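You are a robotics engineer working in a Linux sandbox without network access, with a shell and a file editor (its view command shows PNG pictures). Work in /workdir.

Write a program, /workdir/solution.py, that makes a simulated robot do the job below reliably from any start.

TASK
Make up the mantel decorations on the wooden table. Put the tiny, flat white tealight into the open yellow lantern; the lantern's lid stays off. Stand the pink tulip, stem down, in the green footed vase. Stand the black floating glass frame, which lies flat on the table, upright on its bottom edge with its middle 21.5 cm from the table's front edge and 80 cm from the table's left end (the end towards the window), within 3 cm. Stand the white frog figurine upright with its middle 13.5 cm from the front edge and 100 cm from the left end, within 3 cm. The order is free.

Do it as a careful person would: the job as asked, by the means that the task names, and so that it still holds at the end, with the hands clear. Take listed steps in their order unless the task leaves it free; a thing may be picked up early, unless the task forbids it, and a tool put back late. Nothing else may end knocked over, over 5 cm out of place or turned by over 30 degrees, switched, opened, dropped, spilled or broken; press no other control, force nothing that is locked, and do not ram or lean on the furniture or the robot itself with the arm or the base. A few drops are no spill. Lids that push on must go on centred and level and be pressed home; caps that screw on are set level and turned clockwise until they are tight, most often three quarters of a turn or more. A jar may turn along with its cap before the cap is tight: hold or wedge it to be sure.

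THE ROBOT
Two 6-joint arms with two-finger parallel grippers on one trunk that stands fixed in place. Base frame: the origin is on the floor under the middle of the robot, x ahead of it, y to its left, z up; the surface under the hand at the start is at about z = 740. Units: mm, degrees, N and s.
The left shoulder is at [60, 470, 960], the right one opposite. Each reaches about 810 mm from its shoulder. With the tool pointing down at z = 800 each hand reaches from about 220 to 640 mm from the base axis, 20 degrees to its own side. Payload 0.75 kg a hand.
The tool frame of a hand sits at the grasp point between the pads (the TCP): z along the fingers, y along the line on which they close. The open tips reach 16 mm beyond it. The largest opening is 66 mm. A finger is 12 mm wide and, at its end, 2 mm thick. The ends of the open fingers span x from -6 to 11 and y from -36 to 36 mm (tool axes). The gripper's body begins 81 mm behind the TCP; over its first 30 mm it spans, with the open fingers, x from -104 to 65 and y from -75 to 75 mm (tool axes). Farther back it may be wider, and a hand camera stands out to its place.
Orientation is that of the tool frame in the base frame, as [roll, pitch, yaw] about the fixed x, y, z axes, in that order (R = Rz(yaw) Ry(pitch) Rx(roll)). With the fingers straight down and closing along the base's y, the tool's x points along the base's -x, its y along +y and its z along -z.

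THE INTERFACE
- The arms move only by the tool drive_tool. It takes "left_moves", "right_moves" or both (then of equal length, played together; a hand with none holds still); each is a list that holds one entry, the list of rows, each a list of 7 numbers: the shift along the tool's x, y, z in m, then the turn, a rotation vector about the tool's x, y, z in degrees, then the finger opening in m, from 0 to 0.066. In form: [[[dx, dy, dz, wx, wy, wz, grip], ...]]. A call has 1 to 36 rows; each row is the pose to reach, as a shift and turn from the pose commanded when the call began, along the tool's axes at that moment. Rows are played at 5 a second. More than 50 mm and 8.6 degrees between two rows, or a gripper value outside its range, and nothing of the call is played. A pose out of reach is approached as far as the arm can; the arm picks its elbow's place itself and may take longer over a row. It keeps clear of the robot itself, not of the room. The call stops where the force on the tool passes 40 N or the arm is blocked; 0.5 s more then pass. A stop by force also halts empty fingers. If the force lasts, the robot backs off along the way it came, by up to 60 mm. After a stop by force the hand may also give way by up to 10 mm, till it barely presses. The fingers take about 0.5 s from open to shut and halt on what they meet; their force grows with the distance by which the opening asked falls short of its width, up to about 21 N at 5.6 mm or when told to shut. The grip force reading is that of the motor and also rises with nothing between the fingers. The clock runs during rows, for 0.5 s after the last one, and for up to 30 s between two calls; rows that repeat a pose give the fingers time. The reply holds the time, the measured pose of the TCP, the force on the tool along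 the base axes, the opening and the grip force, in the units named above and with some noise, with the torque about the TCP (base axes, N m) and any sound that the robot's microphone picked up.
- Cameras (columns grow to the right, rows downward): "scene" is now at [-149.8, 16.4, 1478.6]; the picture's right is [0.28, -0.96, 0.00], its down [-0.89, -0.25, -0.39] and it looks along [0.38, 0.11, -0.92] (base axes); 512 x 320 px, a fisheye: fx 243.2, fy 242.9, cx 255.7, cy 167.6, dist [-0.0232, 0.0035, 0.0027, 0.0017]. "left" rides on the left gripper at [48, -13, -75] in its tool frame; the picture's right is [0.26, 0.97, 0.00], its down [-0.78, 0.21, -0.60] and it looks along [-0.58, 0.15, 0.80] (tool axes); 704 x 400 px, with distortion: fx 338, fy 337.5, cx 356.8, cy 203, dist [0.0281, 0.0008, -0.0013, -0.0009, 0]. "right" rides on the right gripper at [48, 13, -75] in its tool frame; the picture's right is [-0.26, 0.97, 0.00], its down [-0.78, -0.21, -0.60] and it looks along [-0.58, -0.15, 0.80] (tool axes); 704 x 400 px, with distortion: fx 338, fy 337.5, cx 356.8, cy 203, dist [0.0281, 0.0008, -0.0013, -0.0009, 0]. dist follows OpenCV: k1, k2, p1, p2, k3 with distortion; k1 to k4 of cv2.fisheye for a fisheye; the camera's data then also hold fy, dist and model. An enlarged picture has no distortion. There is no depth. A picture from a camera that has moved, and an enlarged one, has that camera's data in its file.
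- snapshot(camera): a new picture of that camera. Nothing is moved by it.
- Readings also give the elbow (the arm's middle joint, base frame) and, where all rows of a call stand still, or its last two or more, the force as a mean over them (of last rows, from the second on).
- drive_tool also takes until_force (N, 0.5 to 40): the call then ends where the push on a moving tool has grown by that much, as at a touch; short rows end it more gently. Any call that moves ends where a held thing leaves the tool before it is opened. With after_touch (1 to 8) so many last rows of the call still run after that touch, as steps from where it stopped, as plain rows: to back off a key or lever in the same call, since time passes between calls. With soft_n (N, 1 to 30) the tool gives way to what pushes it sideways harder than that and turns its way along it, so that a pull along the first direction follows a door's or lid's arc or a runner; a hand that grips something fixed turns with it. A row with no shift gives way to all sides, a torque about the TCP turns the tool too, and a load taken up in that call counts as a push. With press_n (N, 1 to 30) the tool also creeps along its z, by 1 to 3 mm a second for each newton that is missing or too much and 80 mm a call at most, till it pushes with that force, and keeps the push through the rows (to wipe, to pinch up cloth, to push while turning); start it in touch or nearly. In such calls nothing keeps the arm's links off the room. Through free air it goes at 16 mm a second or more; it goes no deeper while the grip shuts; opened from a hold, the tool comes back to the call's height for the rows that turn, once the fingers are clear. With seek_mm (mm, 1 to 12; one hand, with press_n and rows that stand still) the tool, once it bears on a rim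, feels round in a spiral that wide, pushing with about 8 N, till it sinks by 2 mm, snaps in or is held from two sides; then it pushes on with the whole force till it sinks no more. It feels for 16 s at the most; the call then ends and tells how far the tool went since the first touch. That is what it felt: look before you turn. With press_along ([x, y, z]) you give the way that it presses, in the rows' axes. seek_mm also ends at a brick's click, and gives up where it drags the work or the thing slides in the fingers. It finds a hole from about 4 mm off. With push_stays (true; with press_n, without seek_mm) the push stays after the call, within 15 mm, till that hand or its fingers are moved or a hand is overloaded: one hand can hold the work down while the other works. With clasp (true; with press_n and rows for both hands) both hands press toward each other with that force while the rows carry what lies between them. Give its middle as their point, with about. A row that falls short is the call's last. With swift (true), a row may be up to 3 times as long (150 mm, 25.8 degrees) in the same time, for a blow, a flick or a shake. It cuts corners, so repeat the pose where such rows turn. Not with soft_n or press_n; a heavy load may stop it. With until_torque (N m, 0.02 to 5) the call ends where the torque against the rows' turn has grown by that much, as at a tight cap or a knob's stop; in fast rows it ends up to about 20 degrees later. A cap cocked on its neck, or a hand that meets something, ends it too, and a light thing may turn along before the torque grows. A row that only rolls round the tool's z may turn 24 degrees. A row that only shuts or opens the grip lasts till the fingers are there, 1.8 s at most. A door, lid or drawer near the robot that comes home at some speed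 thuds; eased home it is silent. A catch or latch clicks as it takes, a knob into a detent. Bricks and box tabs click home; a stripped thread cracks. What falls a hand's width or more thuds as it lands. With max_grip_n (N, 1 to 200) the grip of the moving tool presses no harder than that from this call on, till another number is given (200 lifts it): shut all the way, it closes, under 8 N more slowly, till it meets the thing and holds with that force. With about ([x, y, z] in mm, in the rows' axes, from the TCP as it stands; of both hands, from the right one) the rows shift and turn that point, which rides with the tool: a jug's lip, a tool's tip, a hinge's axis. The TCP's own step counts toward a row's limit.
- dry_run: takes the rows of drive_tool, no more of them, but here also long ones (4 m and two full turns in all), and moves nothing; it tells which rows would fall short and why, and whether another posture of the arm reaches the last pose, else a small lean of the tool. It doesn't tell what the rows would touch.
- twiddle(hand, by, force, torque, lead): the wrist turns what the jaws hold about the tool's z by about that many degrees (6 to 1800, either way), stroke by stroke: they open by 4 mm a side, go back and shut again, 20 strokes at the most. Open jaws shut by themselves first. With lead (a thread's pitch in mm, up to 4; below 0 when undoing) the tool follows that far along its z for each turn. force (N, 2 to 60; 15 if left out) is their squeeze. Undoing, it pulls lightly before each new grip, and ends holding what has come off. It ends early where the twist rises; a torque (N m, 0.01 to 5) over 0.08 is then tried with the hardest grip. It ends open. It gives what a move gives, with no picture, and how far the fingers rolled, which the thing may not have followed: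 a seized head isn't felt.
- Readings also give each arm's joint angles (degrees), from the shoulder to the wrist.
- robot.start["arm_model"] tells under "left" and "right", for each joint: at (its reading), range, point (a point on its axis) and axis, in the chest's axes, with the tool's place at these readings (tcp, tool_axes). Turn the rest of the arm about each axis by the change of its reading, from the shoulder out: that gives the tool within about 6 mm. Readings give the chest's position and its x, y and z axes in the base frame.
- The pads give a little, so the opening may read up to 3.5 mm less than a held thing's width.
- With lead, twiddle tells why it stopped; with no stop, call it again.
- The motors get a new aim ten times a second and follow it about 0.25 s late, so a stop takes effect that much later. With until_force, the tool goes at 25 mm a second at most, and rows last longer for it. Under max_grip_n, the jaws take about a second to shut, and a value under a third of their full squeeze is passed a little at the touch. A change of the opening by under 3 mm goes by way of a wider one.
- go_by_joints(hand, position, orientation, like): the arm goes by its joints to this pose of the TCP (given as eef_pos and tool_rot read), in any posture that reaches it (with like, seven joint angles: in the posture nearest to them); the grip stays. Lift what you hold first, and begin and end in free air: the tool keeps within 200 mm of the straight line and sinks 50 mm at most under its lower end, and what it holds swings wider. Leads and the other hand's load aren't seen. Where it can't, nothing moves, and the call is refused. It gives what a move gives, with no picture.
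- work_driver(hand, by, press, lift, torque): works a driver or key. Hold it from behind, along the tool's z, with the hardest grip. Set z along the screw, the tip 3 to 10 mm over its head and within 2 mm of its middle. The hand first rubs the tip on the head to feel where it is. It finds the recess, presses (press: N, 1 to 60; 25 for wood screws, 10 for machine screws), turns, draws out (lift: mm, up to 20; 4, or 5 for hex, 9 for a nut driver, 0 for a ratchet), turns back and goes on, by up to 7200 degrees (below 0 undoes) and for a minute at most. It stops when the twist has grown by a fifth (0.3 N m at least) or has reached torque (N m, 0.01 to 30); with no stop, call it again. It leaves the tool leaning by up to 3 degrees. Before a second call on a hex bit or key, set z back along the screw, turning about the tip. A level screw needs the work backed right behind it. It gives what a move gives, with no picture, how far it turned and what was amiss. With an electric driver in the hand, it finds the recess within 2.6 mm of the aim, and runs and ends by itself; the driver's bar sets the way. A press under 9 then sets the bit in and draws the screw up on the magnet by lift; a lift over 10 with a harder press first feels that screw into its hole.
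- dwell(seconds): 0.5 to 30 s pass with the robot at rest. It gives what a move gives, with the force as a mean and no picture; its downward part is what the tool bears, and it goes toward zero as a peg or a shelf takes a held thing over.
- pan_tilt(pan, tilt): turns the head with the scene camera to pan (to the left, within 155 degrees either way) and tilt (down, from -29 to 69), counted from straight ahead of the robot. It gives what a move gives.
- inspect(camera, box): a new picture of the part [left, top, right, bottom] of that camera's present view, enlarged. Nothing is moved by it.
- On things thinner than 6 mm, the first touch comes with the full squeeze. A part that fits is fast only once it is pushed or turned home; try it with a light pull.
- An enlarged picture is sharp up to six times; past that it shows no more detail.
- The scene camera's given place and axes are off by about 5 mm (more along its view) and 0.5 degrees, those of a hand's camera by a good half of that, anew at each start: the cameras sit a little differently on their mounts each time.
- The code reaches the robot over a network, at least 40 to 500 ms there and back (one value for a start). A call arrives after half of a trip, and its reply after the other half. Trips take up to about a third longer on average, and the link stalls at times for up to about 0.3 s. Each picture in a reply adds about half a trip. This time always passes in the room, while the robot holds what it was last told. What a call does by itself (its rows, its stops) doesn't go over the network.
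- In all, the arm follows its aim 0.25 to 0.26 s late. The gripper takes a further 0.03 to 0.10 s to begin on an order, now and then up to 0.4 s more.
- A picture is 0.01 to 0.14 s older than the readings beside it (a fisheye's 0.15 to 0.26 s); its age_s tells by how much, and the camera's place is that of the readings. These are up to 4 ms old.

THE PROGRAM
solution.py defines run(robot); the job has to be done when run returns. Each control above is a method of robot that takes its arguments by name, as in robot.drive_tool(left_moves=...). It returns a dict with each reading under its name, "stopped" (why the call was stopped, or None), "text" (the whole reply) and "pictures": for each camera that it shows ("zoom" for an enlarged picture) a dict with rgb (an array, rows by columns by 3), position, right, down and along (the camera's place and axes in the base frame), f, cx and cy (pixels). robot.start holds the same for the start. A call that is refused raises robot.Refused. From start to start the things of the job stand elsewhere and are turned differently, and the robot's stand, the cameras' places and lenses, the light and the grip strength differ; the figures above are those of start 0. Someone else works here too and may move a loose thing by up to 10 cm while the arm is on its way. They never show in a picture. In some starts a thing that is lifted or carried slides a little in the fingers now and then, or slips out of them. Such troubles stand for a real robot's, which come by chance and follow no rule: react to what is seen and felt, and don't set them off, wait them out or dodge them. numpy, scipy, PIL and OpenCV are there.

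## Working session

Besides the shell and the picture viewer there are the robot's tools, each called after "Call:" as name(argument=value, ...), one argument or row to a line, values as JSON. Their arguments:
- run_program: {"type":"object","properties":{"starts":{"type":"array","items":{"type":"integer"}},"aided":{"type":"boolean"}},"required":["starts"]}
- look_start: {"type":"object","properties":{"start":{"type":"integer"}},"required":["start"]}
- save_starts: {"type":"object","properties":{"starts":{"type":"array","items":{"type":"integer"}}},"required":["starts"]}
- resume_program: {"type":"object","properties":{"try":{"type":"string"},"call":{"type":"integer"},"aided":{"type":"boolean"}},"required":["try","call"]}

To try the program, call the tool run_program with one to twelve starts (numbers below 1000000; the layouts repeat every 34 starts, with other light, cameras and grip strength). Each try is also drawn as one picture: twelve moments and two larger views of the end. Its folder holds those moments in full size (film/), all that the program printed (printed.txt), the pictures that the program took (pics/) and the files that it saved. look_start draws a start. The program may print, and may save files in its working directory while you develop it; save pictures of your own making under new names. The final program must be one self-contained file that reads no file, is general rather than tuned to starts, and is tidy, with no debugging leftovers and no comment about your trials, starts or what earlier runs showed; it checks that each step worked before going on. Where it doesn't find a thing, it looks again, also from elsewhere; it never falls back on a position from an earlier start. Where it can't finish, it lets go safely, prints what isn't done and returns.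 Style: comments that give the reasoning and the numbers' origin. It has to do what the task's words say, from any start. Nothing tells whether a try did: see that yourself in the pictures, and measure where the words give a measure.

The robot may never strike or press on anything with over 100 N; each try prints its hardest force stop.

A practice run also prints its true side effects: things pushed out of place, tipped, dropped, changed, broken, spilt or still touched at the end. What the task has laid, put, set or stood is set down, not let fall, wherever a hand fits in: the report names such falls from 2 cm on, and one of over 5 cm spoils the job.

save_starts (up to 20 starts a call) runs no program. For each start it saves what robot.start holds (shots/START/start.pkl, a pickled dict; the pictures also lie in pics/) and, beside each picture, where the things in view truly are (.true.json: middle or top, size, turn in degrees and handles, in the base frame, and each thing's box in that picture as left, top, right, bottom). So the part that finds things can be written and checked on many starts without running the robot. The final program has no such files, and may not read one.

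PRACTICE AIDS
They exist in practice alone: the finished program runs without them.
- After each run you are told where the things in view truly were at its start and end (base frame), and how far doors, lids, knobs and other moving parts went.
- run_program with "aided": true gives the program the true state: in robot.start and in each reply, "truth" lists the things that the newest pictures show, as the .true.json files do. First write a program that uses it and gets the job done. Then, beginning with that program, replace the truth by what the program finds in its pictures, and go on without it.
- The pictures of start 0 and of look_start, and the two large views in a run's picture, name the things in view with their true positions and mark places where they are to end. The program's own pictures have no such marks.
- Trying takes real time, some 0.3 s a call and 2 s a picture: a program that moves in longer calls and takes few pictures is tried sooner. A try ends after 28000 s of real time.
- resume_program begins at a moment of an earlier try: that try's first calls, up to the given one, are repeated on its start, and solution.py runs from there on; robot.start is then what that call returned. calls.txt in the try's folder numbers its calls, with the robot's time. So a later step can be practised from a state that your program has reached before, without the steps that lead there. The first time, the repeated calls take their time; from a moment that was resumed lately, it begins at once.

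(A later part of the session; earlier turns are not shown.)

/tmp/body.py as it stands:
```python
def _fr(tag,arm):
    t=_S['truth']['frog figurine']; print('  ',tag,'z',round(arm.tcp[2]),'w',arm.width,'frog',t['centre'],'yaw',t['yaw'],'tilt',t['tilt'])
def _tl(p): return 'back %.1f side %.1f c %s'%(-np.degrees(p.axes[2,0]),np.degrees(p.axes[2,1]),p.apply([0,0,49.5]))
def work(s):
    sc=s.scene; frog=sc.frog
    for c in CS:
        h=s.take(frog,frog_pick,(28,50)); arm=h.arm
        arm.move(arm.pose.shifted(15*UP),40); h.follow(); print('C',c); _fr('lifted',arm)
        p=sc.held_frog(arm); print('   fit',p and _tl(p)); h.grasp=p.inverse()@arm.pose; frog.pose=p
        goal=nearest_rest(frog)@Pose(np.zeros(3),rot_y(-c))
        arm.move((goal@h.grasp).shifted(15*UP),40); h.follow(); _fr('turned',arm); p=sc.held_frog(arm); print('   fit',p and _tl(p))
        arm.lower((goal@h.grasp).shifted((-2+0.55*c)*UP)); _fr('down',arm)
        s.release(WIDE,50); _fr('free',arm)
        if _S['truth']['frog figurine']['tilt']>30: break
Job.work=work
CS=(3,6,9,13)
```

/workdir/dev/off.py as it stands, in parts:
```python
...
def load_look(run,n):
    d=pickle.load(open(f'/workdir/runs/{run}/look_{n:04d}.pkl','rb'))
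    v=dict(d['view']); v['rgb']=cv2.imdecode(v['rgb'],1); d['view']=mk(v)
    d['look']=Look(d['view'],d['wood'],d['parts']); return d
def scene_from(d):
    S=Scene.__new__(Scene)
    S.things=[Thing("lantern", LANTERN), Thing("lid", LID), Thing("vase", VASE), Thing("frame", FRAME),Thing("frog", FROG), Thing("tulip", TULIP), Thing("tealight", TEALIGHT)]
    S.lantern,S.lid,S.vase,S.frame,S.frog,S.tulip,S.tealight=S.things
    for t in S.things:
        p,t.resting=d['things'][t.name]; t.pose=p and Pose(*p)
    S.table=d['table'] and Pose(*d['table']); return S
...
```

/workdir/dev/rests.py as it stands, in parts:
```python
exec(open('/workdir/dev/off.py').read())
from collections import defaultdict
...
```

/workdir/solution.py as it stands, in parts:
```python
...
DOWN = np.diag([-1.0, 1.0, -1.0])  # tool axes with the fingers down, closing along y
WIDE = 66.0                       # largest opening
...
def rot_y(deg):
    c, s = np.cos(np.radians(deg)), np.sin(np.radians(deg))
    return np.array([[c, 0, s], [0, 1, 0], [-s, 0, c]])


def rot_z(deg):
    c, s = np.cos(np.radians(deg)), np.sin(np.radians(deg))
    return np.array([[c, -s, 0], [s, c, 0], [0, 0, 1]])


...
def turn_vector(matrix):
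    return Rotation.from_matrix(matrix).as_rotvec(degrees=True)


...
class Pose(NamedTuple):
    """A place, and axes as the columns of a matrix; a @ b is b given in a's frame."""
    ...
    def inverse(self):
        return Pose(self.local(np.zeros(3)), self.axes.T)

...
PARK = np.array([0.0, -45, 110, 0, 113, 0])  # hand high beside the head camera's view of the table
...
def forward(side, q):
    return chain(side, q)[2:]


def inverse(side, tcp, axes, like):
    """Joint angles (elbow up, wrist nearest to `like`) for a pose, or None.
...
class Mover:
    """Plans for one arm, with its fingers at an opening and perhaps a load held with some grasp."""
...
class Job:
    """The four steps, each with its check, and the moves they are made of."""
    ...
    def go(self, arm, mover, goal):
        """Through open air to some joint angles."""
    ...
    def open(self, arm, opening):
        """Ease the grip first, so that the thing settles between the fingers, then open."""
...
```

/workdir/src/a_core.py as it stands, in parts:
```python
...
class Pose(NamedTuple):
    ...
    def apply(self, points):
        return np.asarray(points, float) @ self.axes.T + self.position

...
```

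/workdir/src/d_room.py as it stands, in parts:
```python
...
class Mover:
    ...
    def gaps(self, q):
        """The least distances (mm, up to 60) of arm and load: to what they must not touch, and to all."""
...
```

```bash
cd /workdir && sed -n 1,32p runs/035_start122/log.txt | cut -c1-190; echo; grep -n -B6 -A22 STOPPED runs/035_start126/log.txt | cut -c1-170; ls runs/035_start122 | grep -v look_ 
```

```text
  139 #51  calib rms 0.31 n14 [-4.  -2.2 -1.7 -0.4  0.1  0.2] [(array([ 0.4, -0.2,  0.6, -2.7,  0.9,  3.5]), array([-0.7,  1.8,  0.6])), (array([ 0.6,  0.3, -0.5,  0.3, -0.9, -0.1]), array([
  139 #51  table [193.8 799.8] 0.70 true [205. 800.]
  139 #61     upd lantern seen err [-4.9  2.9] moved 0 yaw 0
  139 #61     upd vase seen err [-7.4  3.8] moved 0 yaw 0
  139 #61     upd frame seen err [-1.4  3.5] moved 0 yaw -90
  139 #61     upd frog seen err [5.1 3.6] moved 0 yaw 2
  139 #61     upd tulip seen err [1.4 3.9] moved 0 yaw 2
  139 #61     upd tealight seen err [-5.4  4.1] moved 0 yaw 0
  139 #61  tealight_done  -> False (0s)
  182 #67        upd vase seen err [-5.8  7.6] moved 4 yaw 0
  188 #71        follow miss left [-0.6 -5.  -0.4  0.5  5.4 -1.3] F [ 4.7 -2.   7.4] q [  -0.   -0.  153.    0.   27. -151.]
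  189 #72        follow miss left [ 0.1 -4.9 -0.3 -0.4  5.2  0.1] F [2.1 2.9 7.6] q [   0.    0.  153.   -0.   27. -150.]
  190 #73        follow miss left [-0.3 -4.8 -0.3  0.4  5.2 -0.7] F [ 2.8 -0.7  7.3] q [  -0.    0.  153.    0.   27. -150.]
  192 #74        follow miss left [-0.2 -4.9 -0.3  0.3  5.3 -0.5] F [2.5 0.2 7.2] q [   0.    0.  153.    0.   27. -150.]
  194 #76    come_in TROUBLE the left arm fell short of its aim
  194 #76   take TROUBLE the left arm fell short of its aim
  194 #76  put_tealight TROUBLE the left arm fell short of its aim
  204 #88  recover  -> None (35s)
  204 #88  tealight_done  -> False (0s)
  220 #94        upd vase seen err [-5.5  7.8] moved 4 yaw 0
  228 #100        follow miss left [-0.2 -4.  -0.4  0.6  4.5 -0.5] F [ 4.5 -1.7  7.6] q [  -0.    1.  153.    1.   26. -150.]
  230 #101        follow miss left [-0.2 -4.1 -0.3  0.5  4.7 -0.8] F [3.3 0.7 8.3] q [  -0.    1.  153.    0.   26. -151.]
  231 #102        follow miss left [-0.1 -4.1 -0.2  0.5  4.6 -0.8] F [ 3.9 -0.6  7.2] q [   0.    1.  153.    0.   26. -151.]
  232 #103        follow miss left [-0.1 -4.3 -0.2  0.5  4.8 -0.8] F [1.2 0.3 7.1] q [   0.    1.  153.    0.   27. -151.]
  235 #105    come_in TROUBLE the left arm fell short of its aim
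  235 #105   take TROUBLE the left arm fell short of its aim
  235 #105  put_tealight TROUBLE the left arm fell short of its aim
  245 #117  recover  -> None (41s)
  245 #117  tealight_done  -> False (0s)
  260 #123        upd vase seen err [-5.7  7.6] moved 4 yaw 0
  266 #127        follow miss left [ 0.1 -4.2 -0.6 -0.4  4.8  0.6] F [ 4.2 -0.5  7.5] q [   0.    1.  153.   -0.   26. -149.]
  268 #128        follow miss left [ 0.2 -4.  -0.6 -0.4  4.8  1. ] F [1.8 0.6 8.3] q [   0.    1.  153.   -0.   26. -149.]

38-  302 #135   release [[387.0, -319.0, 790.0], 0] -> None (11s)
39-  302 #135  put_tulip  -> None (180s)
40-  313 #143  tulip_done  -> True (19s)
41-  319 #145  frame_done  -> False (8s)
42-  341 #163    come_in frame gap 18 tilt 0 n5 q[44, 54, 58, 0, 68, -45] miss [-0.1 -0.3  0.3] F [-8.3 -8.9  4.5] -> True (29s)
43-  342 #164   take  -> right w 16.4 grasp [  0.3 105.9  20.3] (44s)
44:  347 #165   STOPPED drive_tool stopped in row 20 (right hand): the held thing left the tool; the commanded pose is now the measured one
45-  347 #165   SOUND heard: thud
46-  348 #166  put_frame TROUBLE the right arm was stopped: stopped in row 20 (right hand): the held thing left the tool; the commanded pose is now the measured one
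47-  350 #168   release [[387.0, -319.0, 790.0], 0] -> None (2s)
48-  356 #179  recover  -> None (35s)
49-  356 #180  frame_done  -> False (6s)
50-  370 #182       follow miss right [ 0.2 -0.  -0.2  0.1 -0.4 -0.3] F [-21.4 -16.8   0.3] q [ 38.  52.  50.   8.  72. -54.]
51-  380 #193        follow miss right [-0.2  0.3 -0.3  0.4  0.2 -0.2] F [-21.3 -16.7   2.6] q [ 38.  56.  52.   9.  66. -55.]
52-  384 #196    come_in frame gap 18 tilt 10 n5 q[38, 57, 52, 9, 65, -55] miss [0.2 2.2 0.7] F [-13.8 -12.9   4.6] -> True (25s)
53-  385 #197   take  -> right w 16.6 grasp [  0.2 106.3  21.1] (39s)
54-  399 #199      held frame in tool [  1.  105.   20.4] tilt 2 w 16.5 z 959
55-  406 #205    release [[387.0, -319.0, 790.0], 0] -> None (11s)
56-  406 #205   set_down  -> None (14s)
57-  406 #205  put_frame  -> None (84s)
58-  414 #207  frame_done  -> True (11s)
59-  414 #208  frog_done  -> False (3s)
60-  432 #222    come_in frog gap 18 tilt 0 n6 q[27, 18, 115, 0, 46, -64] miss [-0.4  0.6 -0.2] F [1.3 1.6 5.6] -> True (21s)
61-  433 #223   take  -> right w 34.8 grasp [ 4.8 15.2 79.8] (34s)
62-  438 #224      held frog in tool [15.9  5.1 30.1] tilt 1 w 34.8 z 836
63-  438 #226    held_frog true [[329.0, -156.0, 806.0], 1] -> back -0.2 side -0.9 c [ 327.4 -156.6  805.4] (5s)
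64-  438 #226   look_at_frog  -> 2.7561241612358045 (5s)
65-  445 #231        grip 39/200 frog [333.0, -155.0, 790.0] 2 -> [334.0, -156.0, 790.0] 0 z 820.3
66-  448 #233        grip 66/200 frog [334.0, -156.0, 790.0] 0 -> [334.0, -156.0, 790.0] 0 z 820.4
calls.txt
film
film.png
log.txt
pics
printed.txt
solution.py
```

View /workdir/runs/035_start122/film.png

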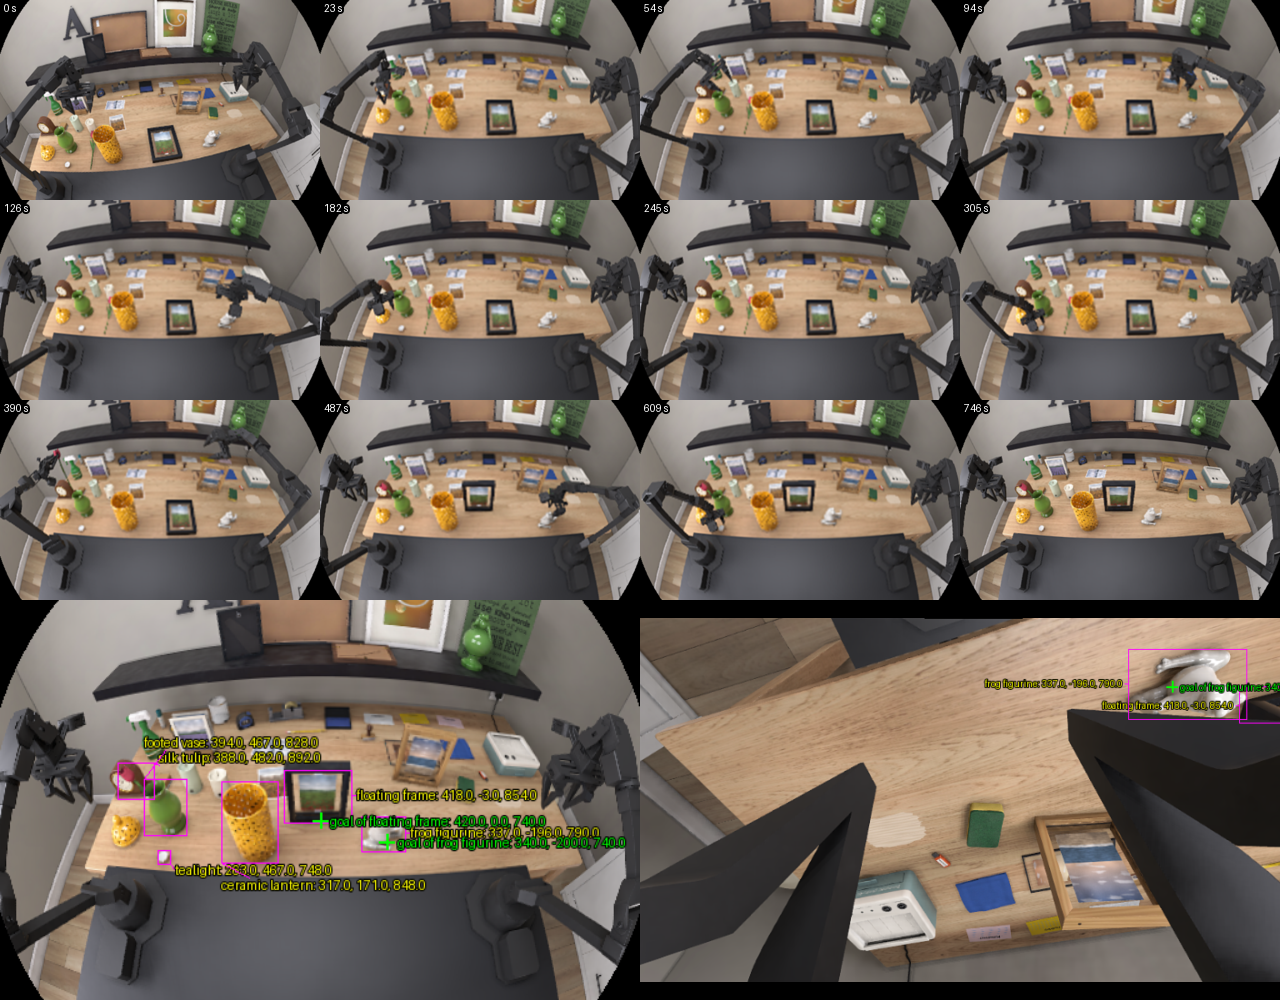

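```bash
cd /workdir && ls runs/035_start122/look_00[5-7]* && cat > /tmp/e.py <<'E'
def dry(arm,poses):
    tcp0,axes0=forward(arm.side,arm.command)
    rows=[[*(axes0.T@(p.position-tcp0)/1000).tolist(),*turn_vector(axes0.T@p.axes).tolist(),0.056] for p in poses]
    return arm.robot.dry_run(**{arm.side+'_moves':[rows]})
def work(s):
    arm=s.arms['left']; out=[]
    s.go(arm,Mover(s.scene,'left',WIDE),inverse('left',np.array([300,400,1060.]),DOWN,PARK))
    first=True
    for x,y,z,yaw,lean in product((230,250,270,290),(470,400,330,250),(758,),range(-150,181,30),(0,)):
        ax=rot_z(yaw)@rot_y(lean)@DOWN
        q=inverse('left',np.array([x,y,z],float),ax,PARK)
        if q is None: continue
        poses=[Pose(np.array([300,400,1060.]),rot_z(yaw/2)@DOWN),Pose(np.array([x+60,y,z+100.]),ax),Pose(np.array([x+60,y,z*1.]),ax),Pose(np.array([x,y,z],float),ax)]
        r=dry(arm,poses); out.append((x,y,z,yaw,lean,q,r['text']))
        if first: print({k:v for k,v in r.items() if k!='pictures'}); first=False
    _pk.dump(out,open('dry.pkl','wb'))
Job.work=work
E
python dev/resume.py 035_start122 61 /tmp/e.py && python -m py_compile solution.py
```

```text
runs/035_start122/look_0051.pkl
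runs/035_start122/look_0061.pkl
runs/035_start122/look_0062.pkl
runs/035_start122/look_0063.pkl
runs/035_start122/look_0066.pkl
runs/035_start122/look_0067.pkl
runs/035_start122/look_0069.pkl
runs/035_start122/look_0070.pkl
```

Call:
resume_program(
  try="035_start122",
  call=61,
)

```text
start 122: the program ran to its end; ended at 170 s after 183 calls; force stops 0; side effects: none; picture: runs/036_start122/film.png
truly, at the start (base frame, mm): tealight middle [263.0, 467.0, 748.0], turned 125.0 degrees; ceramic lantern middle [317.0, 171.0, 848.0], turned 104.0 degrees; silk tulip middle [366.0, 309.0, 751.0], turned -90.0 degrees; footed vase middle [394.0, 467.0, 828.0], turned 137.0 degrees; floating frame middle [354.0, -130.0, 755.0], turned 90.0 degrees; framing table top [525.0, -100.0, 740.0], turned -90.0 degrees; frog figurine middle [306.0, -419.0, 790.0], turned -90.0 degrees; top rail middle [580.0, -350.0, 957.0], turned 78.0 degrees; glazed beach photo middle [580.0, -350.0, 853.0], turned 78.0 degrees; flameless candle middle [530.0, 320.0, 791.0], turned -90.0 degrees
truly, at the end (base frame, mm): tealight middle [263.0, 467.0, 748.0], turned 125.0 degrees; ceramic lantern middle [317.0, 171.0, 848.0], turned 104.0 degrees; silk tulip middle [366.0, 309.0, 751.0], turned -90.0 degrees; footed vase middle [394.0, 467.0, 828.0], turned 137.0 degrees; floating frame middle [354.0, -130.0, 755.0], turned 90.0 degrees; framing table top [525.0, -100.0, 740.0], turned -90.0 degrees; frog figurine middle [306.0, -419.0, 790.0], turned -90.0 degrees; flameless candle middle [550.0, 430.0, 806.0], turned -90.0 degrees; flameless candle middle [530.0, 320.0, 791.0], turned -90.0 degrees; green candle key middle [519.0, 430.0, 760.0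], slid to -0.0 (shut 0.0, open 2.0); lantern lid middle [350.0, 650.0, 790.0], turned -90.0 degrees; felt buffing block middle [560.0, 570.0, 757.0], turned -10.0 degrees
truly, parts that move: green candle key slides from 0 (shut) to 2 (open) mm: -0 at the start, -0 to -0 on the way, -0 at the end
{'stopped': None, 'text': "left hand would fall short: row 4 (row 4: the arm would meet the robot's body; short by 44.0 mm and 0.0 degrees; no clear posture reaches the last pose from here; it does with the tool turned by [-15.0, 26.0, 0.0] degrees about the base axes)", 'left hand would fall short': "row 4 (row 4: the arm would meet the robot's body; short by 44.0 mm and 0.0 degrees; no clear posture reaches the last pose from here; it does with the tool turned by [-15.0, 26.0, 0.0] degrees about the base axes)"}
Not done: putting the tealight into the lantern; the tulip into the vase; the frame upright at its place; the frog at its place.
```

```bash
cd /workdir && cat > /tmp/t.py <<'E'
exec(open('/workdir/dev/off.py').read())
import re
out=pickle.load(open('/workdir/runs/036_start122/dry.pkl','rb'))
S=scene_from(load_look('035_start122',61)); S.things=[]
m=Mover(S,'left',56); rows={}
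for x,y,z,yaw,lean,q,t in out:
    k=re.findall(r'row 4: ([^;]*); short by ([\d.]+)',t)
    P=Pose(*forward('left',q)).apply(m.body)
    rows.setdefault((x,y),[]).append('%4d:%3.0f/%-3s'%(yaw,m.gaps(q)[0],('%.0f'%float(k[0][1])+('' if 'body' in k[0][0] else '?')) if k else '-'))
for k,v in rows.items(): print(k,*v)
print(set(re.sub(r'[-\d.]+','',o[-1])[:110] for o in out))
E
python /tmp/t.py
```

```text
(230, 470) -150:-36/44  -120:-10/21   -90:-10/23   -60:-10/20   -30:-10/6      0:-10/9     30:-10/-     60:-10/22    90:-10/22   120:-10/22   150:-36/46 
(230, 400) -150:-10/-   -120:-10/21   -90:-10/23   -60:-10/20   -30:-10/6      0:-10/9     30:-10/-     60:-10/22    90:-10/22   120:-10/22   180:-29/45 
(230, 330) -150:-10/-   -120:-10/21   -90:-10/23   -60:-10/20   -30:-10/6      0:-10/9     30:-10/-     60:-10/22    90:-10/22   120:-10/22   180: 13/-  
(230, 250) -150:-10/-   -120:-10/21   -90:-10/23   -60:-10/20   -30:-10/6      0:-10/9     30:-10/-     60:-10/21    90:-10/22   150:-10/-    180: 13/-  
(250, 470) -150: -0/24  -120: -7/-    -90: -7/4    -60: -7/-    -30: -4/-      0:  0/-     30: -4/-     60: -7/-     90: -7/4    120: -7/-    150: -0/26 
(250, 400) -150:  5/-   -120: -7/-    -90: -7/4    -60: -7/-    -30: -4/-      0:  0/-     30: -4/-     60: -7/-     90: -7/4    120: -7/-    180:  3/25 
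(250, 330) -150:  5/-   -120: -7/-    -90: -7/4    -60: -7/-    -30: -4/-      0:  0/-     30: -4/-     60: -7/-     90: -7/4    120: -7/-    180: 13/-  
(250, 250) -150:  5/-   -120: -7/-    -90: -7/4    -60: -7/-    -30: -4/-      0:  0/-     30: -4/-     60: -7/-     90: -7/4    150:  5/-    180: 13/-  
(270, 470) -150: 13/-   -120:  5/-    -90:  6/-    -60:  8/-    -30: 16/-      0: 20/-     30: 16/-     60:  8/-     90:  6/-    120:  5/-    150: 13/5  
(270, 400) -150: 13/-   -120:  5/-    -90:  6/-    -60:  8/-    -30: 16/-      0: 20/-     30: 16/-     60:  8/-     90:  6/-    120:  5/-    180: 13/5  
(270, 330) -150: 13/-   -120:  5/-    -90:  6/-    -60:  8/-    -30: 16/-      0: 20/-     30: 16/-     60:  8/-     90:  6/-    120:  5/-    180: 13/-  
(270, 250) -150: 13/-   -120:  5/-    -90:  6/-    -60:  8/-    -30: 16/-      0: 20/-     30: 16/-     60:  8/-     90:  6/-    120:  5/-    150: 13/-    180: 13/-  
(290, 470) -150: 13/-   -120: 25/-    -90: 26/-    -60: 28/-    -30: 36/-      0: 40/-     30: 36/-     60: 28/-     90: 26/-    120: 25/-    150: 13/-  
(290, 400) -150: 13/-   -120: 25/-    -90: 26/-    -60: 28/-    -30: 36/-      0: 40/-     30: 36/-     60: 28/-     90: 26/-    120: 25/-    150: 13/-    180: 13/-  
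(290, 330) -150: 13/-   -120: 25/-    -90: 26/-    -60: 28/-    -30: 36/-      0: 40/-     30: 36/-     60: 28/-     90: 26/-    120: 25/-    180: 13/-  
(290, 250) -150: 13/-   -120: 25/-    -90: 26/-    -60: 28/-    -30: 36/-      0: 40/-     30: 36/-     60: 28/-     90: 26/-    120: 25/-    150: 13/-    180: 13/-  
{'every row is in reach', 'left hand would fall short: row , ,  (row : joint  at its end ( is at the shoulder); short by  mm and  degrees', "left hand would fall short: row  (row : the arm would meet the robot's body; short by  mm and  degrees; no cle"}
```

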